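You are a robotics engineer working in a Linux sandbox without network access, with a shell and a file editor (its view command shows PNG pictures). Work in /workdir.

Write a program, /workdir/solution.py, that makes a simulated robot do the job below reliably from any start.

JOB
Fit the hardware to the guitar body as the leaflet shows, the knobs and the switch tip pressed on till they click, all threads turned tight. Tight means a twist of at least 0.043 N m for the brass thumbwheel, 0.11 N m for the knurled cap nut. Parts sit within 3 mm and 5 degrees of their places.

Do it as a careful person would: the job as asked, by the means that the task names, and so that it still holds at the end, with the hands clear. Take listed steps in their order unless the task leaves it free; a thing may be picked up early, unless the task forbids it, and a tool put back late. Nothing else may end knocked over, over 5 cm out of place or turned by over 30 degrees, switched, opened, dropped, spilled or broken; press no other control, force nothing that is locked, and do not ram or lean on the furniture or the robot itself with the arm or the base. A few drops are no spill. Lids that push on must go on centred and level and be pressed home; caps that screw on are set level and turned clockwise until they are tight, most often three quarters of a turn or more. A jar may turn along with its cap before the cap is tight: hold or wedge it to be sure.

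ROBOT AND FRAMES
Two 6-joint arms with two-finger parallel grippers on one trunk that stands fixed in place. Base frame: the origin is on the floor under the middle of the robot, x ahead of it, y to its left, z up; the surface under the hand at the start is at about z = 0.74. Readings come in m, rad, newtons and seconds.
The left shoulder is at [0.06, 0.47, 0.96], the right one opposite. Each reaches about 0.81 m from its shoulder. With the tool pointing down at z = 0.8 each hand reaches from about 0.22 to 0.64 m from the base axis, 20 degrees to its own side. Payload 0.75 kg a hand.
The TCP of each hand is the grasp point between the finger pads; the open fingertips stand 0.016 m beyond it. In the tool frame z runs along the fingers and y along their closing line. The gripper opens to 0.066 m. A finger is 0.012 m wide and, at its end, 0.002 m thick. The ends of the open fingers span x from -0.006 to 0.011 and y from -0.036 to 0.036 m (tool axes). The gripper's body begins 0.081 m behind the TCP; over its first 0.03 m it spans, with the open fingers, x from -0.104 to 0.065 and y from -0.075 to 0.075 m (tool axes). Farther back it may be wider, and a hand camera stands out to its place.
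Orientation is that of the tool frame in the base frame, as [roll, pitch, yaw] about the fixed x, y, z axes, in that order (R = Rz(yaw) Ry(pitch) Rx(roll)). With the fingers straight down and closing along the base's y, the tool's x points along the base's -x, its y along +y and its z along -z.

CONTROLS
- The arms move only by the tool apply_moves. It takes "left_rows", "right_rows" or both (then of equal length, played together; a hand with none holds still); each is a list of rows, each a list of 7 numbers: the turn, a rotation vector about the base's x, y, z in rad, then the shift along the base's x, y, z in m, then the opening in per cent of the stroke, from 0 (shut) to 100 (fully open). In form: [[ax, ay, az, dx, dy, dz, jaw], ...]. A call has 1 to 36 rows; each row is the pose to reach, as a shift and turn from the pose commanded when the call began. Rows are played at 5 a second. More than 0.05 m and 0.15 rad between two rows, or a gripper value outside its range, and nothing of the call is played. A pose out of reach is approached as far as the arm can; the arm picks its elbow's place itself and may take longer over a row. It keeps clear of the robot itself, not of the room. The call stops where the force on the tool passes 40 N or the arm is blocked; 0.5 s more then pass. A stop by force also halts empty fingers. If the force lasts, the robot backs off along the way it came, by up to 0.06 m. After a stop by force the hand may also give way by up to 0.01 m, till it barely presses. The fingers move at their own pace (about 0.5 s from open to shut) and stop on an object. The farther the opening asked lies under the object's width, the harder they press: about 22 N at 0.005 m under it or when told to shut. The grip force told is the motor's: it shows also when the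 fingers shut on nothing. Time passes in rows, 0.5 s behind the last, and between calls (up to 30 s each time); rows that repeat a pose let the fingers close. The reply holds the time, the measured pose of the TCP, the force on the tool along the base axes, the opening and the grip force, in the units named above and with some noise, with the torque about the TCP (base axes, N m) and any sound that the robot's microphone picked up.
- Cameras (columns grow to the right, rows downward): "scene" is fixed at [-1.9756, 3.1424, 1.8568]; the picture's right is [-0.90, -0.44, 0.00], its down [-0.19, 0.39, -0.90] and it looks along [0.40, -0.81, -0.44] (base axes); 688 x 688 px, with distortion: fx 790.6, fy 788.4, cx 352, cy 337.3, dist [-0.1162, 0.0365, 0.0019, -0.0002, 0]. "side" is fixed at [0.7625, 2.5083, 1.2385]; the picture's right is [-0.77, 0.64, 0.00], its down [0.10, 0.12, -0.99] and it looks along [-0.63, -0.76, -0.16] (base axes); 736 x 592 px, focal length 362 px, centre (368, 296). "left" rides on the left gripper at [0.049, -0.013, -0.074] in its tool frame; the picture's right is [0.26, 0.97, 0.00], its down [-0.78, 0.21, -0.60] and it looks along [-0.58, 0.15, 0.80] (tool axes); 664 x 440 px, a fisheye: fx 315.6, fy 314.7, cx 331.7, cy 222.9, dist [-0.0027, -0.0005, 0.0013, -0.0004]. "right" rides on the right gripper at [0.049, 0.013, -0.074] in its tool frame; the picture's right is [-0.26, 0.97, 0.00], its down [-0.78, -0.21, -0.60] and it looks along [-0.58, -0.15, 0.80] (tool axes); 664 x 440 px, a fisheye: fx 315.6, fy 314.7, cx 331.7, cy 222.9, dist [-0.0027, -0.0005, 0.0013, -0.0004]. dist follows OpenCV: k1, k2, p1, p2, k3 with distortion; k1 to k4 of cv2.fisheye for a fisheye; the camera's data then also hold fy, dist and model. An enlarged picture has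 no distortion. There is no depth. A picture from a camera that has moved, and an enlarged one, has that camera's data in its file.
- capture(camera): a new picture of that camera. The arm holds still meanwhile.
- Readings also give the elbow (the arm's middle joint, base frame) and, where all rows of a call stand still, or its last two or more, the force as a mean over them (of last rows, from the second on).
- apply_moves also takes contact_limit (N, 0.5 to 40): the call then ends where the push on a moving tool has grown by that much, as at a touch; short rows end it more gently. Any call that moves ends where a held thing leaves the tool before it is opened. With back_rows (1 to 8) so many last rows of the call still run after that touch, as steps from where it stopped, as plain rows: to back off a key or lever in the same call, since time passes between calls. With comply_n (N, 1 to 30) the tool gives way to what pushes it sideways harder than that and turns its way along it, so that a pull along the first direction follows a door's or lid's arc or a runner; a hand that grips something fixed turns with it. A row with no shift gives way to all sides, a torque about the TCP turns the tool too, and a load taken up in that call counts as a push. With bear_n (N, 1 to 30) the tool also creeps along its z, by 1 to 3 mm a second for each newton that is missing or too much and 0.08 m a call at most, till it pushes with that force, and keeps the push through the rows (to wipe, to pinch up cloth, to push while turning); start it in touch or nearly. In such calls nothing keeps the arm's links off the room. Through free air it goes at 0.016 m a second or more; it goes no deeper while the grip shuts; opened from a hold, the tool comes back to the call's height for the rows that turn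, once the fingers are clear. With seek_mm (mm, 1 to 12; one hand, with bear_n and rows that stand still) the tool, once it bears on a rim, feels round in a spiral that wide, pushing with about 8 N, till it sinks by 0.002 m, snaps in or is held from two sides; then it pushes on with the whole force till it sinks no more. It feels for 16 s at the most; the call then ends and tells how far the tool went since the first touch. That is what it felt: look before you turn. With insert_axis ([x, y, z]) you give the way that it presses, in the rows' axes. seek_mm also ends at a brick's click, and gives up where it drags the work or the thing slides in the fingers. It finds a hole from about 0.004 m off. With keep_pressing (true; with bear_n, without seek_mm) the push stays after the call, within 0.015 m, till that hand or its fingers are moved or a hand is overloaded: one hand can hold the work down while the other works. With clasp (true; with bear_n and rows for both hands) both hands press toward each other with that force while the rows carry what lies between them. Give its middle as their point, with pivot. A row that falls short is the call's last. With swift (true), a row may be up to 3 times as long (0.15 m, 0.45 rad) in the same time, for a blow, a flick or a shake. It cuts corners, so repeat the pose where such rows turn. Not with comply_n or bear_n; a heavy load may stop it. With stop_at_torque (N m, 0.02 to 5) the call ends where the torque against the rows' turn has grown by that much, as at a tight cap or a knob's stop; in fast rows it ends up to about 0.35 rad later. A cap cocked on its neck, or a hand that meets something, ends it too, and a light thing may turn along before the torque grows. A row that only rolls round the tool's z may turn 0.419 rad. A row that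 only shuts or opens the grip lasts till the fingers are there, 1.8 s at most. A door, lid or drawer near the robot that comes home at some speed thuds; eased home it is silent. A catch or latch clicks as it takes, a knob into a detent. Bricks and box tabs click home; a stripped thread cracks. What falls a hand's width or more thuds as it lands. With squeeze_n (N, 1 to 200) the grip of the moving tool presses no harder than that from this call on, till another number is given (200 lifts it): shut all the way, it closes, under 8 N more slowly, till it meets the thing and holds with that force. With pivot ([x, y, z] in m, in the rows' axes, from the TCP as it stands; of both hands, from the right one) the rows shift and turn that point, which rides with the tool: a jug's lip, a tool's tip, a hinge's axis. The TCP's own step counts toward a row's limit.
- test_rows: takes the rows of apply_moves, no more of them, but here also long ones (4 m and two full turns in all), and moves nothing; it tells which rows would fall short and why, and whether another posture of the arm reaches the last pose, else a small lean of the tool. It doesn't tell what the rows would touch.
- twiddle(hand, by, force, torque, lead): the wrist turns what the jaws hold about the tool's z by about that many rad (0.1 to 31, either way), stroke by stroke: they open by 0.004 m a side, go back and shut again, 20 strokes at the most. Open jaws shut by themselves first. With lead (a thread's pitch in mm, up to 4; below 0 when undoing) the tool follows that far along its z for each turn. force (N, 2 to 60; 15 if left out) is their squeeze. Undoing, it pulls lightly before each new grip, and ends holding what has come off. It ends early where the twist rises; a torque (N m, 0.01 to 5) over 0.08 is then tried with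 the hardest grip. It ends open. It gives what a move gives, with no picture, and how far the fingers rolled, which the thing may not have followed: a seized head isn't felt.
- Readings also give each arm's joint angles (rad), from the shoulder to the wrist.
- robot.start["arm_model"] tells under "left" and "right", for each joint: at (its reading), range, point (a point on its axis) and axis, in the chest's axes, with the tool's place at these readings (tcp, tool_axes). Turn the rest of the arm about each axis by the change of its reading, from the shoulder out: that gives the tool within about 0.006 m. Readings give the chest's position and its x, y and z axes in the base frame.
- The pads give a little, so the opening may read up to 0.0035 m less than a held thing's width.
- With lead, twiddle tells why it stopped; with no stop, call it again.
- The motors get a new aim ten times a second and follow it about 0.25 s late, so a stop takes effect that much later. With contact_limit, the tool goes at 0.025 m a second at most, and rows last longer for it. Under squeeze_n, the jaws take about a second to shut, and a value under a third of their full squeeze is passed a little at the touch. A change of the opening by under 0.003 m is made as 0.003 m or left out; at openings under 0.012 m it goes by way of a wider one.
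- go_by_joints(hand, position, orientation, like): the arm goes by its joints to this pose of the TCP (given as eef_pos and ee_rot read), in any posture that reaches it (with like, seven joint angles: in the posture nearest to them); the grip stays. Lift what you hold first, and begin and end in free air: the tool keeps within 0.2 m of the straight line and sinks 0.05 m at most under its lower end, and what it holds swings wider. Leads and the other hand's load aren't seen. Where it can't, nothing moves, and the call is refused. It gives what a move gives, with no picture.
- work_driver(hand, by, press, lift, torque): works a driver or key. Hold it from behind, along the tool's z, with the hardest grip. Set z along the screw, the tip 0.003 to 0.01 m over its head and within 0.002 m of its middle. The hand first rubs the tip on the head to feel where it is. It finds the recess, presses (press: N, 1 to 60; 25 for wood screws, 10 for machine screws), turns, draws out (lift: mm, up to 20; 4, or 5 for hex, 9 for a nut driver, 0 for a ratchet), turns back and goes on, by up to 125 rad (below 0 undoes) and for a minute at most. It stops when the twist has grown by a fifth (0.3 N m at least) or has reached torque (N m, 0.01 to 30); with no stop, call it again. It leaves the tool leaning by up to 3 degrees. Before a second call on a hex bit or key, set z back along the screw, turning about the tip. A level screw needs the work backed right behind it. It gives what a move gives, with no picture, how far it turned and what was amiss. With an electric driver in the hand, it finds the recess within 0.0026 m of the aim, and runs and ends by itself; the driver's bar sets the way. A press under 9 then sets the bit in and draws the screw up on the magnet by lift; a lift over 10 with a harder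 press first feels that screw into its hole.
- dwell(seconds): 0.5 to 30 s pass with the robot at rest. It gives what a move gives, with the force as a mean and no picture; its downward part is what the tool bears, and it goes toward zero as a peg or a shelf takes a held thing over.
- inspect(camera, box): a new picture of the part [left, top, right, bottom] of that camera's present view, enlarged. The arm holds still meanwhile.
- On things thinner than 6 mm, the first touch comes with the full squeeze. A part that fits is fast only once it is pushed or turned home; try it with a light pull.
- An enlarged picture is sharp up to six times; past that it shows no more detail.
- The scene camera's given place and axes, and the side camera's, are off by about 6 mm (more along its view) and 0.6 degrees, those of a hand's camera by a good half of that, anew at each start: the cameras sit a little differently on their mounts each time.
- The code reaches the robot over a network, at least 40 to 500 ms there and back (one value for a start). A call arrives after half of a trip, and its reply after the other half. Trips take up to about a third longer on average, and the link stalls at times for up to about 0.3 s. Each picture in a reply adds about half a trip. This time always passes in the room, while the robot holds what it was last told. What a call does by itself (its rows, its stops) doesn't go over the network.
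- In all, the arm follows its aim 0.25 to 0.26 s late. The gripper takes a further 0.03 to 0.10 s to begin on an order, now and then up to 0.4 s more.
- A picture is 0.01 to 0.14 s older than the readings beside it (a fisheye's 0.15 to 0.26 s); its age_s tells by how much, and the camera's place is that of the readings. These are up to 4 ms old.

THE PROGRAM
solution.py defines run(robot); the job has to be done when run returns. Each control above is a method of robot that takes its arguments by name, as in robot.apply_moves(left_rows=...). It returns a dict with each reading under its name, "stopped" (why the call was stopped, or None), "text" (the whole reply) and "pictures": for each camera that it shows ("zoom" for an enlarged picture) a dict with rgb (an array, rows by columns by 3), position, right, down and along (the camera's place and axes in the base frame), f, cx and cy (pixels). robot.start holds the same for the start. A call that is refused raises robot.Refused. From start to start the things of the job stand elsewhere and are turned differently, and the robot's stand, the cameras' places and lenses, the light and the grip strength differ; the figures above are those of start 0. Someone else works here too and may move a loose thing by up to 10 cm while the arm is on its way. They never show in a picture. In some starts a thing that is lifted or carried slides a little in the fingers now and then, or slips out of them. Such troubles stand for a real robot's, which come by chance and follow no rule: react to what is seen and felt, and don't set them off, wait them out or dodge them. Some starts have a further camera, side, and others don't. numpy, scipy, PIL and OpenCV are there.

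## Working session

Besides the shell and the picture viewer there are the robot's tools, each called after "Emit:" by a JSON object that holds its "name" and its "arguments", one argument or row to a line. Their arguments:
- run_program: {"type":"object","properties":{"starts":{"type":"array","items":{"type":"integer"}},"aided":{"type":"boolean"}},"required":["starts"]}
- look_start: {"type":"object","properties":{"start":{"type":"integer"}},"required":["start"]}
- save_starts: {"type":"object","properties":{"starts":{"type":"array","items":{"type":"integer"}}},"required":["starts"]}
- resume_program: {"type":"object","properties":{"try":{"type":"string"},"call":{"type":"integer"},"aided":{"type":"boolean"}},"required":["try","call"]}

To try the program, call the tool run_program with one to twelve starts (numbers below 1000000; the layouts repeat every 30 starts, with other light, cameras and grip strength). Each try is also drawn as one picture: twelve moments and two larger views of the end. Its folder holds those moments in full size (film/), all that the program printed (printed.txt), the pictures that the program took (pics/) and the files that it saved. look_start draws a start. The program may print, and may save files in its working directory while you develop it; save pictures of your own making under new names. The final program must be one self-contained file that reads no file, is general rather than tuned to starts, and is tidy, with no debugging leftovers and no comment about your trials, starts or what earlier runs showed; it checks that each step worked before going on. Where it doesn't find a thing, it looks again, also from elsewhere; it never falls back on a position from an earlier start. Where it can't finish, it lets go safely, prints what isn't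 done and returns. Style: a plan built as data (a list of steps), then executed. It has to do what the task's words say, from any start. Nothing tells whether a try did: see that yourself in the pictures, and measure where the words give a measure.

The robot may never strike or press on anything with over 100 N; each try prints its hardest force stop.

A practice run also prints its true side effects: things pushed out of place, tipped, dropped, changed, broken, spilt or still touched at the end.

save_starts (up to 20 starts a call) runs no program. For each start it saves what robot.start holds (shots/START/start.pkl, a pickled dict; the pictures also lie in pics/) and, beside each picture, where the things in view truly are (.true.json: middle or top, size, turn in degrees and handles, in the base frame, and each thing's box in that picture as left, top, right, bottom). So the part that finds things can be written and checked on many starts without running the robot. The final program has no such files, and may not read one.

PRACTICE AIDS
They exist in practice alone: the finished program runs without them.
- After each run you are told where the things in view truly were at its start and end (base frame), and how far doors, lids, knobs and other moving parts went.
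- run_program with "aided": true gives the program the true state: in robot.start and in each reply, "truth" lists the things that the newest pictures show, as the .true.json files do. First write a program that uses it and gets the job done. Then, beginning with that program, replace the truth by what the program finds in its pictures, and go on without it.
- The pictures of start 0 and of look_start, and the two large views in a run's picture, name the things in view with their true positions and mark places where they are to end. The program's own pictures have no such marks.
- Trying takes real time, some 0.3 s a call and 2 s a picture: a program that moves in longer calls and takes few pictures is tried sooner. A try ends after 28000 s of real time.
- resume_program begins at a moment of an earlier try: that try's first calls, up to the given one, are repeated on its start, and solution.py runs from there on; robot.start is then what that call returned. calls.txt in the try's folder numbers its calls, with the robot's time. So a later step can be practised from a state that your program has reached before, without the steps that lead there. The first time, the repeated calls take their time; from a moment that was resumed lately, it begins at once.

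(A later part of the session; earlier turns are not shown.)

```bash
cd /workdir; cat src/00_head.py src/10_picture.py src/20_hand.py
```

```text
"""Fit the hardware to the guitar body, following the leaflet.

All lengths are in metres unless they are multiplied by MM; poses are 4 x 4 matrices.
"""
from contextlib import suppress
from dataclasses import dataclass, replace
from itertools import islice
from typing import Callable

import cv2
import numpy as np
from scipy.ndimage import gaussian_filter1d
from scipy.spatial.transform import Rotation

MM = 0.001
DEG = np.pi / 180
X, Y, Z = np.eye(3)
DOWN = np.diag([-1.0, 1.0, -1.0])
TABLE_Z = 0.74


class Trouble(Exception):
    """A step did not work out."""


# ---------------------------------------------------------------- geometry

def unit(v):
    v = np.asarray(v, float)
    return v / np.maximum(np.linalg.norm(v, axis=-1, keepdims=True), 1e-12)


def norm(v):
    return float(np.linalg.norm(v))


def turn(vector):
    """Rotation matrix of a rotation vector."""
    return cv2.Rodrigues(np.array(vector, float))[0]


def turn_vector(matrix):
    sine = (matrix[(2, 0, 1), (1, 2, 0)] - matrix[(1, 2, 0), (2, 0, 1)]) / 2
    cosine = (np.trace(matrix[:3, :3]) - 1) / 2
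    if cosine < -0.9:
        return Rotation.from_matrix(matrix[:3, :3]).as_rotvec()
    return sine / np.sinc(np.arctan2(norm(sine), cosine) / np.pi)


def turn_onto(a, b):
    """The shortest rotation that takes the direction a to the direction b."""
    axis = np.cross(unit(a), unit(b))
    return turn(unit(axis) * np.arctan2(norm(axis), unit(a) @ unit(b)))


def angle_between(a, b):
    return float(np.arccos(np.clip(unit(a) @ unit(b), -1, 1)))


def wrap(angle):
    return (angle + np.pi) % (2 * np.pi) - np.pi


def pose(place=(0, 0, 0), rotation=None):
    out = np.eye(4)
    out[:3, 3] = place
    if rotation is not None:
        out[:3, :3] = rotation[:3, :3]
    return out


def flat_pose(x, y, z, yaw=0.0):
    return pose((x, y, z), turn(Z * yaw))


def yaw_of(frame):
    return float(np.arctan2(frame[1, 0], frame[0, 0]))


def inverse(frame):
    return pose(-frame[:3, :3].T @ frame[:3, 3], frame[:3, :3].T)


def carry(frame, points):
    return np.asarray(points, float) @ frame[:3, :3].T + frame[:3, 3]


def nudged(frame, step):
    """The frame shifted by step[:3] and turned about its own origin by step[3:], in outer axes."""
    return pose(frame[:3, 3] + step[:3], turn(step[3:]) @ frame[:3, :3])


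def difference(target, frame):
    """The step with which nudged() takes the frame to the target."""
    return np.r_[target[:3, 3] - frame[:3, 3], turn_vector(target[:3, :3] @ frame[:3, :3].T)]


def raised(frame, height):
    return pose(frame[:3, 3] + Z * height, frame)


def circle(centre, radius, angles):
    out = np.c_[np.cos(angles), np.sin(angles), np.zeros(len(angles))]
    return np.asarray(centre, float) + radius * out


def around(count):
    return np.arange(count) * 2 * np.pi / count


# ---------------------------------------------------------------- pictures and edge fitting

class Lens:
    """A pinhole or fisheye projection between camera coordinates and pixels."""

    def __init__(self, data):
        self.focal = np.array([data["f"], data.get("fy", data["f"])], float)
        self.centre = np.array([data["cx"], data["cy"]], float) - 0.5
        self.fisheye = np.array(data["dist"][:4]) if data.get("model") == "fisheye" else None
        self.size = np.array(data["rgb"].shape[1::-1])

    def bend(self, angle):
        return 1 + angle ** 2 * np.polyval(self.fisheye[::-1], angle ** 2)

    def pixels(self, points):
        points = np.atleast_2d(points)
        if self.fisheye is None:
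            scale = 1 / np.maximum(points[:, 2], 1e-4)
        else:
            radius = np.maximum(np.hypot(points[:, 0], points[:, 1]), 1e-9)
            angle = np.arctan2(radius, points[:, 2])
            scale = angle * self.bend(angle) / radius
        return points[:, :2] * scale[:, None] * self.focal + self.centre

    def rays(self, pixels):
        flat = (np.atleast_2d(pixels) - self.centre) / self.focal
        if self.fisheye is None:
            return unit(np.c_[flat, np.ones(len(flat))])
        radius = np.maximum(np.hypot(*flat.T), 1e-9)
        angle = radius / self.bend(radius / self.bend(radius))
        return np.c_[flat * (np.sin(angle) / radius)[:, None], np.cos(angle)]

    def shows(self, pixels, margin=4):
        return ((pixels > margin) & (pixels < self.size - 1 - margin)).all(1)


class Picture(Lens):
    """A picture with the place of its camera and the solids (camera frame) that block its view."""

    def __init__(self, data, camera=None, blockers=(), cloth=None):
        super().__init__(data)
        self.image = np.asarray(data["rgb"], np.float32)[..., :3]
        self.camera = camera
        self.blockers = list(blockers)
        self.cloth = cloth
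        self.zoom = self.focal[0] / 315

    def colours(self, pixels, image=None):
        pixels = pixels.astype(np.float32)
        return cv2.remap(self.image if image is None else image, pixels[..., 0], pixels[..., 1],
                         cv2.INTER_LINEAR, borderMode=cv2.BORDER_REPLICATE)

    def blocked(self, points, margin=0.012):
        out = points[:, 2] < 0.01
        for solid in self.blockers:
            out |= behind(points, solid, margin)
        return out

    def sight(self, points):
        """Which points of the room are in clear view, and their pixels."""
        points = carry(inverse(self.camera), points)
        pixels = self.pixels(points)
        seen = self.shows(pixels) & (unit(points)[:, 2] > 0.5)
        seen[seen] = ~self.blocked(points[seen], 0.03)
        return seen, pixels


def outline_of(points):
    """Indices, in order, of the camera-frame points that make the outline of their convex hull."""
    flat = points[:, :2] / np.maximum(points[:, 2:], 1e-3)
    return cv2.convexHull((flat * 1000).astype(np.float32), returnPoints=False).ravel()


def behind(points, solid, margin):
    """Which points appear inside a convex solid's outline, widened by an angle."""
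    corners = solid[outline_of(solid)]
    walls = unit(np.cross(corners, np.roll(corners, -1, 0)))
    walls *= np.sign(walls @ corners.mean(0))[:, None]
    return (unit(points) @ walls.T).min(1) > -margin


@dataclass
class Edges:
    """Points on edges, with the direction of each edge, its outer side and the colour inside it.

    A colour of zero stands for any contrast."""
    points: np.ndarray
    along: np.ndarray
    outward: np.ndarray
    colour: np.ndarray

    def __add__(self, other):
        return Edges(*(np.vstack(pair) for pair in zip(vars(self).values(), vars(other).values())))

    def only(self, keep):
        return Edges(*(column[keep] for column in vars(self).values()))

    def seen_from(self, frame):
        rotation = frame[:3, :3].T
        return Edges(carry(frame, self.points), self.along @ rotation, self.outward @ rotation,
                     self.colour)


ANY = (0, 0, 0)
BRIGHT = (0, 0.2, 0.8)
DARK = (-0.7, -0.3, 0)
GOLD = (0, 1, -0.6)
NO_EDGES = Edges(*np.zeros((4, 0, 3)))


def line_edges(start, end, outward, count, colour, spare=0.08):
    start, end = np.asarray(start, float), np.asarray(end, float)
    points = start + np.linspace(spare, 1 - spare, count)[:, None] * (end - start)
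    return Edges(points, *(np.tile(np.asarray(v, float), (count, 1))
                           for v in (unit(end - start), outward, colour)))


def ring_edges(centre, radius, angles, colour):
    outward = circle((0, 0, 0), 1, angles)
    return Edges(circle(centre, radius, angles), np.cross(Z, outward), outward,
                 np.tile(np.asarray(colour, float), (len(angles), 1)))


def silhouette_edges(solid, frame, count, colour):
    """The outline of a convex solid whose pose in the camera frame is given."""
    seen = carry(frame, solid)
    order = outline_of(seen)
    order = np.r_[order, order[0]]
    run = np.r_[0, np.cumsum(np.linalg.norm(np.diff(unit(seen[order]), axis=0), axis=1))]
    spots = (np.arange(count) + 0.5) / count * run[-1]
    side = np.searchsorted(run, spots) - 1
    share = (spots - run[side]) / (run[side + 1] - run[side])
    start, end = solid[order[side]], solid[order[side + 1]]
    points = start + share[:, None] * (end - start)
    outward = unit(np.cross(end - start, points - inverse(frame)[:3, 3]))
    outward *= np.sign(((points - solid.mean(0)) * outward).sum(1))[:, None]
    return Edges(points, unit(end - start), outward, np.tile(np.asarray(colour, float), (count, 1)))


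def project_edges(picture, edges):
    """Of camera-frame edges: which are in view, their pixels and their outward picture normals."""
    pixels = picture.pixels(edges.points)
    along = unit(picture.pixels(edges.points + 1e-4 * edges.along) - pixels)
    normals = np.c_[along[:, 1], -along[:, 0]]
    outward = picture.pixels(edges.points + 1e-4 * edges.outward) - pixels
    normals[(outward * normals).sum(1) < 0] *= -1
    keep = picture.shows(pixels) & ~picture.blocked(edges.points)
    return keep, pixels, normals


def edge_response(slopes, colour):
    """How strongly colour slopes (outward; edge, sample, channel) look like the wanted edges."""
    signed = -np.einsum("nsc,nc->ns", slopes, colour)
    free = ~colour.any(1)
    return np.where(free[:, None], np.linalg.norm(slopes, axis=2) / 1.7, signed)


def find_edges(picture, pixels, normals, colour, reach):
    """The offset along each normal of the best edge within reach, and its strength."""
    blur = max(1.0, picture.zoom / 4)
    half = int(np.ceil(reach + 3 * blur))
    steps = np.arange(-half, half + 1.0)
    sideways = np.c_[-normals[:, 1], normals[:, 0]]
    profile = sum(picture.colours((pixels + side * sideways)[:, None]
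                                  + steps[:, None] * normals[:, None]) for side in (-1, 0, 1)) / 3
    response = edge_response(gaussian_filter1d(profile, blur, axis=1, order=1, mode="nearest"), colour)
    response *= blur
    middle = response[:, 1:-1]
    peak = (middle >= response[:, 2:]) & (middle > response[:, :-2]) & (abs(steps[1:-1]) <= reach)
    merit = peak * np.sqrt(np.maximum(middle, 0)) * np.exp(-0.7 * (steps[1:-1] / reach) ** 2)
    best, row = merit.argmax(1) + 1, np.arange(len(pixels))
    before, top, after = (response[row, best + k] for k in (-1, 0, 1))
    fine = 0.5 * (before - after) / np.minimum(before - 2 * top + after, -1e-6)
    return steps[best] + np.clip(fine, -1, 1), np.where(merit.max(1) > 0, top, 0)


def best_shift(picture, edges, span, clip=10.0):
    """The turn of the view, within an angle, that best lays camera-frame edges on the picture."""
    keep, pixels, normals = project_edges(picture, edges)
    if keep.sum() < 6:
        return np.eye(3), -np.inf
    pixels, normals, colour = pixels[keep], normals[keep], edges.colour[keep]
    reach = span * picture.focal[0]
    blur = max(1.0, reach / 22)
    smooth = cv2.GaussianBlur(picture.image, (0, 0), blur)
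    grid = np.linspace(-reach, reach, 2 * int(reach / blur) + 1)
    shifts = np.stack(np.meshgrid(grid, grid), -1).reshape(-1, 2)
    spots = pixels[:, None] + shifts
    slopes = (picture.colours(spots + blur * normals[:, None], smooth)
              - picture.colours(spots - blur * normals[:, None], smooth)) / 2
    merit = np.clip(edge_response(slopes, colour), -0.3 * clip, clip).mean(0)
    middle = pixels.mean(0)
    return (turn_onto(picture.rays(middle)[0], picture.rays(middle + shifts[merit.argmax()])[0]),
            float(merit.max()))


@dataclass
class Fit:
    """A fitted pose (camera frame), the picture's information on it, and the edge points found or not."""
    frame: np.ndarray
    information: np.ndarray
    matched: int
    missed: int

    @property
    def share(self):
        return self.matched / max(1, self.matched + self.missed)


def fit_edges(picture, edges_at, start, expected, spread, reaches, faint=4.0):
    """Fit a pose in the camera frame to the picture's edges.

    edges_at(frame) gives the thing's edges in its own frame; expected and spread are the mean and
    covariance (of a nudge) known beforehand; reaches are the search widths in unenlarged pixels."""
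    prior = np.linalg.inv(spread)
    frame, information, close = start, np.zeros((6, 6)), np.zeros(0, bool)
    grain = 0.3 * max(1.0, picture.zoom / 2)
    for reach in reaches:
        edges = edges_at(frame)
        keep, pixels, normals = project_edges(picture, edges.seen_from(frame))
        if keep.sum() < 4:
            return Fit(frame, np.zeros((6, 6)), 0, 0)
        edges, pixels, normals = edges.only(keep), pixels[keep], normals[keep]
        reach = max(2.0, reach * picture.zoom)
        offset, strength = find_edges(picture, pixels, normals, edges.colour, reach)
        found = pixels + offset[:, None] * normals
        trust = np.clip(strength / faint - 0.5, 0, 1)

        def misses(trial):
            return ((picture.pixels(carry(trial, edges.points)) - found) * normals).sum(1)

        for _ in range(3):
            miss = misses(frame)
            slope = np.stack([misses(nudged(frame, 1e-6 * e)) - miss for e in np.eye(6)], 1) / 1e-6
            weight = trust / (1 + (miss / max(1.3 * grain, 0.2 * reach)) ** 2) / (2 * grain) ** 2
            information = slope.T @ (slope * weight[:, None])
            pull = slope.T @ (weight * miss) + prior @ difference(frame, expected)
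            frame = nudged(frame, -np.linalg.solve(information + prior, pull))
        close = (trust > 0.3) & (abs(misses(frame)) < 3.5 * grain)
    return Fit(frame, information, int(close.sum()), int((~close).sum()))


def spread_of(shift, tilt, axes=None):
    """Covariance of a nudge from its standard deviations along and about the given axes."""
    spread = np.diag(np.r_[np.broadcast_to(shift, 3), np.broadcast_to(tilt, 3)] ** 2)
    both = np.kron(np.eye(2), np.eye(3) if axes is None else axes[:3, :3])
    return both @ spread @ both.T


def lock_on(picture, edges_at, guess, span, spread, good=0.8):
    """Fit a pose that is only roughly known: turned by up to the span and somewhat off in distance."""
    middle = carry(guess, edges_at(guess).points.mean(0))
    trials = []
    for roll in np.arange(-1, 1.01, 2.5 * DEG / span)[::1] * span if span > 2.5 * DEG else [0.0]:
        for scale in (-0.3 * span, 0, 0.3 * span) if span > 2.5 * DEG else [0.0]:
            frame = pose(middle * scale, turn(unit(middle) * roll)) @ guess
            swing, merit = best_shift(picture, edges_at(frame).seen_from(frame), span)
            trials.append((merit, pose(rotation=swing) @ frame))
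    best = None
    for _, frame in sorted(trials, key=lambda trial: -trial[0])[:4]:
        fit = fit_edges(picture, edges_at, frame, guess, spread, (5, 4, 3, 2, 1.5, 1, 0.7))
        if best is None or fit.matched > best.matched:
            best = fit
        if best.share > good:
            break
    return best


# ---------------------------------------------------------------- the hand and its camera

FINGER_TIP, PAD_X = 15 * MM, 3 * MM
FINGER_SOLIDS = [np.array(corners) * MM for corners in (
    [(-1, 0, 15), (9, 0, 15), (9, 2, 15), (-30, 8, -58), (-30, 16, -58), (16, 17, -22),
     (21, 4, -38), (21, 24, -42)],
    [(27, 5, -45), (27, 26, -45), (27, 5, -57), (27, 28, -59), (15, 5, -64), (15, 36, -64),
     (-30, 8, -66), (-30, 36, -66), (21, 4, -38), (21, 24, -40)])]


def finger_solids(width):
    """Convex pieces of both fingers in the tool frame."""
    return [(solid + Y * width / 2) * (1, side, 1) for side in (1, -1) for solid in FINGER_SOLIDS]


def finger_points(width):
    """Points all over the lower part of both fingers in the tool frame."""
    up, across, out, side = np.meshgrid(np.arange(0, 41, 4), np.linspace(0, 1, 5), (0, 0.5, 1), (1, -1))
    x = -1 - 0.4 * up + across * (10 + 0.6 * up)
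    return np.stack([x, side * (width / 2 / MM + out * (2 + 0.4 * up)), 15 - up], -1).reshape(-1, 3) * MM


BODY_POINTS = np.vstack(
    [np.stack(np.meshgrid(np.linspace(-104, 65, 12), np.linspace(-75, 75, 11), -81), -1).reshape(-1, 3),
     circle((49, 0, -68), 22, around(10))]
    + [circle((0, 0, z), 60, around(16)) for z in (-130, -170, -210, -240)]) * MM


def leaning(place, lean, azimuth):
    """A tool pose whose fingers point forward along an azimuth by the lean, the camera behind them."""
    return pose(place, turn(Z * azimuth) @ turn(-Y * lean) @ DOWN)


def finger_edges(camera_side, width):
    """The finger edges that stand out against the table in the hand's camera."""
    dim = (-0.3, -1, 0)
    out = NO_EDGES
    for side in (1, -1):
        def at(x, y, z):
            return x * MM, side * (y * MM + width / 2), z * MM
        out += line_edges(at(-0.99, 0, 14.49), at(-13.94, 3.64, -21), -X, 10, dim, 0.05)
        out += line_edges(at(-0.99, 0, 14.49), at(8.9, 0, 14.55), Z, 6, dim, 0.2)
        out += line_edges(at(8.9, 2.02, 14.55), at(14.5, 14.8, -13.9), (1, side, 0), 10, dim, 0.06)
    return out


def calibrate_mount(picture, mount, width):
    """The camera's true place on the hand, from where the fingers appear in its picture."""
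    edges = finger_edges(np.sign(mount[1, 3]), width)
    seen = edges.seen_from(inverse(mount))
    _, _, normals = project_edges(picture, seen)
    grid = np.arange(-10, 11) * MM
    shifts = np.stack(np.meshgrid(grid, grid, grid), -1).reshape(-1, 3)
    spots = picture.pixels((seen.points[:, None] + shifts).reshape(-1, 3)).reshape(len(normals), -1, 2)
    smooth = cv2.GaussianBlur(picture.image[..., 1], (0, 0), 2)
    slope = (picture.colours(spots + normals[:, None], smooth)
             - picture.colours(spots - normals[:, None], smooth)) / 2
    start = pose(shifts[np.minimum(abs(slope), 5).sum(0).argmax()]) @ inverse(mount)
    fit = fit_edges(picture, lambda frame: edges, start, inverse(mount),
                    spread_of(3 * MM, 0.35 * DEG), (4, 2, 2), faint=3.0)
    return inverse(fit.frame), fit
```

```bash
cd /workdir; cat src/30_guitar.py src/35_parts.py src/36_colour.py src/37_recognise.py
```

```text
# ---------------------------------------------------------------- the guitar body
# Its frame lies on the top face in the middle of the bridge pickup's cavity, y toward the neck.

BODY_HEIGHT = 42 * MM
BODY_OUTLINE = np.array([
    (0, -190), (-40, -186), (-75, -176), (-105, -160), (-130, -134), (-144, -104), (-148, -75),
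    (-145, -45), (-135, -15), (-120, 12), (-105, 40), (-100, 62), (-103, 85), (-111, 115),
    (-118, 145), (-116, 168), (-105, 183), (-88, 188), (-75, 175), (-66, 161), (-48, 159),
    (-29, 173), (28, 176), (45, 170), (62, 178), (72, 203), (85, 218), (103, 217), (118, 203),
    (126, 170), (122, 135), (110, 105), (99, 65), (101, 35), (118, 3), (135, -27), (146, -55),
    (147, -80), (140, -115), (125, -142), (100, -163), (60, -181), (30, -188)]) * MM
CAVITY_HALF = np.array([43.45, 17.95]) * MM
CAVITY_DEPTH = 14 * MM
CAVITIES = {"bridge cavity": np.array([0, 0, 0]) * MM, "neck cavity": np.array([0, 84, 0]) * MM}
POCKET_HALF, POCKET_START = 28 * MM, 114 * MM


@dataclass
class Pin:
    """An upright pin on the body: a base (flange or nut) with a shaft that ends in a small flat."""
    place: np.ndarray
    base_radius: float
    base_height: float
    radius: float
    height: float
    flat: float
    kind: str


def _pin(x, y, kind, *sizes):
    return Pin(np.array([x, y, 0]) * MM, *(np.array(sizes) * MM), kind)


PINS = {
    "near post": _pin(-37, -48, "screw", 4.92, 1.24, 2.5, 19.05, 1.47),
    "far post": _pin(37, -48, "screw", 4.92, 1.24, 2.5, 19.05, 1.47),
    "near stud": _pin(-41, -94, "screw", 6.94, 4.73, 3.0, 24.05, 2.06),
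    "far stud": _pin(41, -94, "screw", 6.94, 4.73, 3.0, 24.05, 2.06),
    "first shaft": _pin(-108, -52, "pot", 6.42, 2.78, 3.0, 14.0, 2.2),
    "second shaft": _pin(-96, -116, "pot", 6.42, 2.78, 3.0, 14.0, 2.2),
    "lever": _pin(-88, 10, "switch", 10.87, 0.82, 2.0, 23.1, 1.16),
}


def pin_solids(pin):
    """Convex pieces of a pin that can hide what lies behind them."""
    pieces = [(pin.radius, pin.base_height, pin.height)]
    if pin.kind == "switch":
        pieces += [(7 * MM, pin.base_height, 6 * MM), (5 * MM, pin.base_height, 14 * MM)]
    return [np.vstack([circle(pin.place + Z * z, radius, around(12)) for z in (low, high)])
            for radius, low, high in pieces]


def pin_edges(pin, eye):
    """The edges of a pin's base, and those of its shaft, seen from a place."""
    base, top = pin.place + Z * pin.base_height, pin.place + Z * pin.height
    away = np.arctan2(*(pin.place - eye)[1::-1])
    if pin.kind == "pot":
        corners = circle(base, pin.base_radius, around(6))
        foot = sum((line_edges(a, b, unit((a + b) / 2 - base), 2, BRIGHT, 0.3)
                    for a, b in zip(corners, np.roll(corners, -1, 0))), NO_EDGES)
        return foot, ring_edges(top, pin.flat, around(12), GOLD)
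    foot = ring_edges(base, pin.base_radius, around(20 if pin.kind == "switch" else 12), BRIGHT)
    shaft = ring_edges(top, pin.flat, away + np.array([-0.5, 0, 0.5]), BRIGHT)
    if pin.kind == "screw":
        for side in circle((0, 0, 0), 1, away + np.array([-1, 1]) * np.pi / 2):
            rim = pin.place + pin.radius * side
            shaft += line_edges(rim + Z * pin.height * 0.55, rim + Z * pin.height * 0.85, side, 3,
                                BRIGHT, 0)
    return foot, shaft


def cavity_edges(place):
    out = NO_EDGES
    for axis, count in ((0, 8), (1, 12)):
        normal, along = np.eye(3)[axis], np.eye(3)[1 - axis] * CAVITY_HALF[1 - axis]
        for side in (1, -1):
            middle = place + side * normal * CAVITY_HALF[axis]
            out += line_edges(middle - along, middle + along, side * normal, count, DARK)
    return out


def guitar_edges(frame, fitted):
    """The visible edges of the body, with the parts fitted to it, at a pose in the camera frame."""
    eye = inverse(frame)[:3, 3]
    low, high = sum((cavity_edges(place) for place in CAVITIES.values()), NO_EDGES), NO_EDGES
    for pin in PINS.values():
        foot, shaft = pin_edges(pin, eye)
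        low, high = low + foot, high + shaft
    pocket = np.array([POCKET_HALF, POCKET_START, 0])
    low += line_edges(pocket * (-1, 1, 1), pocket, -Y, 8, ANY)
    for side in (1, -1):
        low += line_edges(pocket * (side, 1, 1), pocket * (side, 1, 1) + Y * 40 * MM, X * side, 4, ANY)

    def clear(edges, solids, margin):
        seen = carry(frame, edges.points)
        hidden = np.zeros(len(seen), bool)
        for solid in solids:
            hidden |= behind(seen, carry(frame, solid), margin)
        return edges.only(~hidden)

    low = clear(low, [solid for pin in PINS.values() for solid in pin_solids(pin)], 0.004)
    out = clear(low + high, [part.envelope for part in fitted], 0.012)
    for part in fitted:
        if part.kind.rings is POLES:
            out += part.kind.marks(frame @ part.frame).only(slice(None, None, 3)).seen_from(part.frame)
    return out


# ---------------------------------------------------------------- the loose parts
# A part's frame lies in the middle of its foot, with z up and x along its length.

def lathe(*profile):
    """Points on a turned part, from pairs of radius and height in mm."""
    return np.vstack([circle(Z * z, radius, around(32)) for radius, z in profile]) * MM


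def slab(half_length, half_width, corner, height, chamfer):
    """Points on a block with round corners, from its sizes in mm."""
    quarter = np.linspace(-1, 1, 7) * np.pi / 4
    return np.vstack([circle((x * (half_length - corner), y * (half_width - corner), z),
                             corner - inset, np.arctan2(y, x) + quarter)
                      for inset, z in ((0, 0), (0, height - chamfer), (chamfer, height))
                      for x in (1, -1) for y in (1, -1)]) * MM


@dataclass(eq=False)
class Kind:
    """A kind of part. Its rings are circles on its top or foot: x, height and radius in mm.

    The fingertips stay at grip_height over its foot. A crest stands up between a bar's holes."""
    name: str
    side: str
    colours: list
    solid: np.ndarray
    rings: list
    grip_height: float
    crest: float = 0.0

    def __post_init__(self):
        self.half_length, self.half_width, self.height = self.solid.max(0)
        self.round = self.half_length < 1.1 * self.half_width
        self.middle = Z * self.height / 2

    def outline(self, frame):
        """Its outline at a pose in the camera frame. Chrome flanks mirror the table and hardly show."""
        from_above = unit(inverse(frame)[:3, 3])[2] > 0.4
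        solid = self.solid[self.solid[:, 2] > 0] if self.crest and from_above else self.solid
        return silhouette_edges(solid, frame, 60, ANY)

    def marks(self, frame):
        """Those of its rings that face the camera."""
        out, eye = NO_EDGES, inverse(frame)[:3, 3]
        for x, height, radius in self.rings:
            centre = np.array([x, 0, height]) * MM
            if unit(eye - centre)[2] * (1 if height else -1) > 0.25:
                out += ring_edges(centre, radius * MM, around(12 if radius < 5 else 20), ANY)
        return out

    def edges(self, frame):
        return self.outline(frame) + self.marks(frame)

    def top(self):
        """Only its top, for when the rest is sunk in."""
        return replace(self, solid=self.solid[self.solid[:, 2] > 0])

    def attitudes(self, yaw):
        """The ways in which it can come to rest, upright ones first."""
        if self.round:
            return ([np.eye(3)] + [turn(X * np.pi)] * (self is not WHEEL)
                    + [turn(Z * angle) @ turn(Y * np.pi / 2) for angle in around(12)])
        return [turn(Z * (yaw + twist * DEG)) @ turn(X * roll * DEG)
                for roll in (0, 90, -90, 180)[:3 if self.crest else 4] for twist in (0, -6, 6)]

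    def resting(self, place, rotation, floor):
        """Its pose with its middle over a place and its lowest point on a floor."""
        frame = pose(np.r_[place[:2], 0] - rotation @ self.middle, rotation)
        return raised(frame, floor - carry(frame, self.solid)[:, 2].min())


PICKUP_SOLID = slab(43.1, 17.5, 5, 25, 1)
POLES = [(10.3 * i, 25.6, 2.4) for i in np.arange(6) - 2.5]

WHEEL = Kind("thumbwheel", "right", ["gold"], lathe((9.1, 0), (9.55, 0.5), (9.55, 6.9), (9.1, 7.4)),
             [(0, z, radius) for z in (0, 7.4) for radius in (3.58, 9.1)], 1 * MM)
NUT = Kind("cap nut", "right", ["chrome"], lathe((9, 0), (8.8, 9.7), (8, 11.2), (3.7, 12.8)),
           [(0, 0, 3.3)], 2 * MM)
KNOB = Kind("knob", "right", ["black"], lathe((11.36, 0), (11.4, 13.6), (10.2, 15.3), (5.8, 16.4)),
            [(0, 0, 3.3)], 3.5 * MM)
TIP = Kind("switch tip", "right", ["cream"], lathe((5.5, 0), (5.6, 12.6), (4.8, 15), (2.7, 16.6)),
           [(0, 0, 2.3)], 3 * MM)
BRIDGE = Kind("bridge", "left", ["chrome", "cream", "gold"], slab(44, 6.9, 6.89, 9, 0.7),
              [(x, z, 2.8) for x in (-37, 37) for z in (0, 9)], 1.5 * MM, 5 * MM)
TAILPIECE = Kind("tailpiece", "left", ["chrome", "cream", "gold"], slab(51, 8.75, 8.74, 11.7, 0.8),
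                 [(x, z, 3.3) for x in (-41, 41) for z in (0, 11.7)], 2 * MM, 3.3 * MM)
CREAM_PICKUP = Kind("cream pickup", "left", ["cream"], PICKUP_SOLID, POLES, 14.5 * MM)
BLACK_PICKUP = Kind("black pickup", "left", ["black"], PICKUP_SOLID, POLES, 14.5 * MM)
LOOKALIKES = [[CREAM_PICKUP], [BLACK_PICKUP], [TAILPIECE, BRIDGE], [KNOB], [WHEEL], [NUT, TIP]]


@dataclass(eq=False)
class Part:
    """A part at a pose, and how well the pictures bear that out."""
    kind: Kind
    frame: np.ndarray
    merit: float = 1.0

    @property
    def middle(self):
        return carry(self.frame, self.kind.middle)

    @property
    def solid(self):
        return carry(self.frame, self.kind.solid)

    @property
    def envelope(self):
        """A convex solid that takes in its crest, too."""
        crest = self.kind.solid[self.kind.solid[:, 2] > 0] * (0.68, 0.8, 1) + Z * self.kind.crest
        return carry(self.frame, np.vstack([self.kind.solid, crest]))

    @property
    def tilt(self):
        return angle_between(self.frame[:3, 2], Z)

    @property
    def lying(self):
        return bool(abs(self.frame[2, 2]) < 0.6)

    @property
    def heading(self):
        """The azimuth of the line across which it is gripped; any will do for a standing round part."""
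        if self.kind.round:
            return float(np.arctan2(self.frame[1, 2], self.frame[0, 2])) if self.lying else 0.0
        return yaw_of(self.frame)

    @property
    def width(self):
        return self.kind.height + self.kind.crest / 2 if self.lying and not self.kind.round else (
            2 * self.kind.half_width)

    def seen_from(self, frame):
        return Part(self.kind, frame @ self.frame, self.merit)

    def surroundings(self, margin):
        """Points that frame the part for an enlarged picture."""
        return np.vstack([self.solid[::4] + margin * way for way in (X, -X, Y, -Y)])


# ---------------------------------------------------------------- colours
# A tone is the logarithm of green, of red over green and of blue over green, less the cloth's.

COLOURS = {"cloth": (0, 0, 0), "cream": (0.65, 0.28, -0.01), "chrome": (0.6, 0.245, 0.11),
           "black": (-0.58, 0.25, 0.125), "gold": (0.3, 0.46, -0.63), "board": (0.3, 0.44, -0.21),
           "body": (0.03, 0.66, -0.15), "flank": (-0.45, 0.81, -0.6)}
TONE_SCALE = np.array([0.3, 0.06, 0.06], np.float32)


def tones(rgb):
    red, green, blue = np.moveaxis(np.log(rgb + 4), -1, 0)
    return np.stack([green, red - green, blue - green], -1)


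def cloth_tone(picture):
    """The tone of the cloth, which is the greenest thing on the table."""
    x, y = np.meshgrid(np.arange(0.22, 0.75, 0.01), np.arange(-0.55, 0.55, 0.01))
    seen, pixels = picture.sight(np.c_[x.ravel(), y.ravel(), np.full(x.size, TABLE_Z)])
    samples = tones(picture.colours(pixels[seen][None], cv2.GaussianBlur(picture.image, (0, 0), 1.5))[0])
    return np.median(samples[samples[:, 1] < np.percentile(samples[:, 1], 15) + 0.12], 0)


def colour_shares(rgb, cloth):
    """For each of the COLOURS, how much every pixel looks like it."""
    scaled = (tones(rgb) - cloth) / TONE_SCALE
    likeness = np.array([1 / (1 + ((scaled - np.float32(tone) / TONE_SCALE) ** 2).sum(-1))
                         for tone in COLOURS.values()], np.float32)
    likeness *= likeness * likeness
    return dict(zip(COLOURS, likeness / likeness.sum(0)))


# ---------------------------------------------------------------- parts in close pictures

def colour_match(picture, part):
    """How much of what is in view of a part has its colours."""
    solid = part.solid[::3]
    seen, pixels = picture.sight(np.vstack([part.middle + share * (solid - part.middle)
                                            for share in (0.3, 0.55, 0.8)]))
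    if not seen.any():
        return 0.0
    shares = colour_shares(picture.colours(pixels[seen][None])[0], picture.cloth)
    return float(sum(shares[colour] for colour in part.kind.colours).mean())


def refined(picture, part, spread, axes=np.eye(4), reaches=(6, 4, 3, 2, 1.5, 1)):
    """A part fitted to a picture. spread holds the doubts of its place and its turn in the given axes."""
    to_camera = inverse(picture.camera)
    start = to_camera @ part.frame
    fit = fit_edges(picture, part.kind.edges, start, start, spread_of(*spread, to_camera @ axes),
                    reaches, faint=2.0)
    fixed = spread_of(0.01 * MM, 0.01 * DEG)
    outline, marks = (fit_edges(picture, edges_at, fit.frame, fit.frame, fixed, [1], faint)
                      for edges_at, faint in ((part.kind.outline, 2.0), (part.kind.marks, 3.5)))
    part = Part(part.kind, picture.camera @ fit.frame)
    part.merit = outline.share * min(1, outline.matched / 15)
    if marks.matched + marks.missed:
        part.merit += (0.6 if part.kind.round else 1.0) * (marks.share - 0.5)
    part.merit *= min(1, 0.2 + 2.5 * colour_match(picture, part))
    return part


def slid(picture, part, edges_at, reach):
    """A part moved, level and within reach, to where its edges fit a picture best."""
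    seen = inverse(picture.camera) @ part.frame
    middle = carry(seen, part.kind.middle)
    swing, merit = best_shift(picture, edges_at(seen).seen_from(seen), reach / norm(middle), 6.0)
    eye, ray = picture.camera[:3, 3], picture.camera[:3, :3] @ swing @ middle
    shift = eye + ray * (part.middle[2] - eye[2]) / ray[2] - part.middle
    return Part(part.kind, pose(shift) @ part.frame, merit)


def settled(picture, part, uneven=0.0):
    """A part fitted to a picture as resting on a floor, which may be uneven by some height."""
    rolls = part.kind.round and part.lying
    tilt = 15 * DEG if uneven else 3 * DEG if rolls else 0.7 * DEG
    part = refined(picture, part, ((4 * MM, 4 * MM, (0.7 if part.kind.round else 1.3) * MM + uneven / 2),
                                   (tilt, tilt, 12 * DEG if rolls else 4 * DEG)))
    part.merit -= 0.12 * bool(uneven)
    return part


def likelihood(part):
    return part.merit + 0.06 * (part.tilt < 5 * DEG)


def readings(picture, guess, floors, reach):
    """What may lie near a guess in a close picture, on one of the floors: the likeliest parts."""
    found = []
    for kind in [NUT, TIP] if guess.kind in (NUT, TIP) else [guess.kind]:
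        trials = [Part(kind, kind.resting(guess.middle, rotation, floors[0]))
                  for rotation in kind.attitudes(yaw_of(guess.frame))]
        trials = ([slid(picture, trials[0], kind.outline, reach)]
                  + sorted((slid(picture, trial, kind.edges, reach) for trial in trials),
                           key=lambda trial: -trial.merit - 1.0 * (trial.tilt < DEG))[:5])
        for trial in trials:
            ray = trial.middle - picture.camera[:3, 3]
            for floor in floors:
                found.append(settled(picture, Part(kind, pose(ray * (floor - floors[0]) / ray[2]) @ trial.frame)))
            if len(floors) > 1:
                found.append(settled(picture, trial, np.ptp(floors)))
    return sorted(found, key=likelihood)[::-1]


def agreed(pictures, parts):
    """The one of several parts that fits all the pictures best."""
    def checked(part):
        fits = [refined(picture, part, (1 * MM, 3 * DEG), reaches=(4, 3, 2, 1)) for picture in pictures]
        middle = np.mean([fit.middle for fit in fits], 0)
        step = np.mean([difference(fit.frame, part.frame) for fit in fits], 0)
        scatter = max(norm(fit.middle - middle) for fit in fits)
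        return Part(part.kind, nudged(part.frame, step), np.mean([fit.merit for fit in fits]) - 30 * scatter)

    return max(map(checked, parts), key=likelihood)


def in_hand(picture, part, tool):
    """A held part fitted to a picture, allowing for its having slid or swung in the fingers."""
    steady = refined(picture, part, ((1 * MM, 0.4 * MM, 1.3 * MM), np.array([0.7, 3, 0.7]) * DEG), tool)
    if steady.merit > (0.8 if part.kind.round else 1.1):
        return steady
    pinch = carry(tool, (PAD_X, 0, FINGER_TIP - 4 * MM))
    swung = [part.seen_from(pose(pinch) @ pose(rotation=turn(tool[:3, 1] * swing * DEG)) @ pose(-pinch))
             for swing in (0, 7, -7, 15, -15)]
    trials = [slid(picture, Part(trial.kind, raised(trial.frame, -drop * MM)), trial.kind.edges, 1.5 * MM)
              for trial in swung for drop in (-3, 0, 3, 6)]
    moved = [refined(picture, trial, ((1.5 * MM, 0.4 * MM, 2.5 * MM), np.array([1, 6, 1]) * DEG), tool)
             for trial in sorted(trials, key=lambda trial: -trial.merit)[:3]]
    return max([steady] + moved, key=lambda fit: fit.merit + 0.1 * (fit is steady))
```

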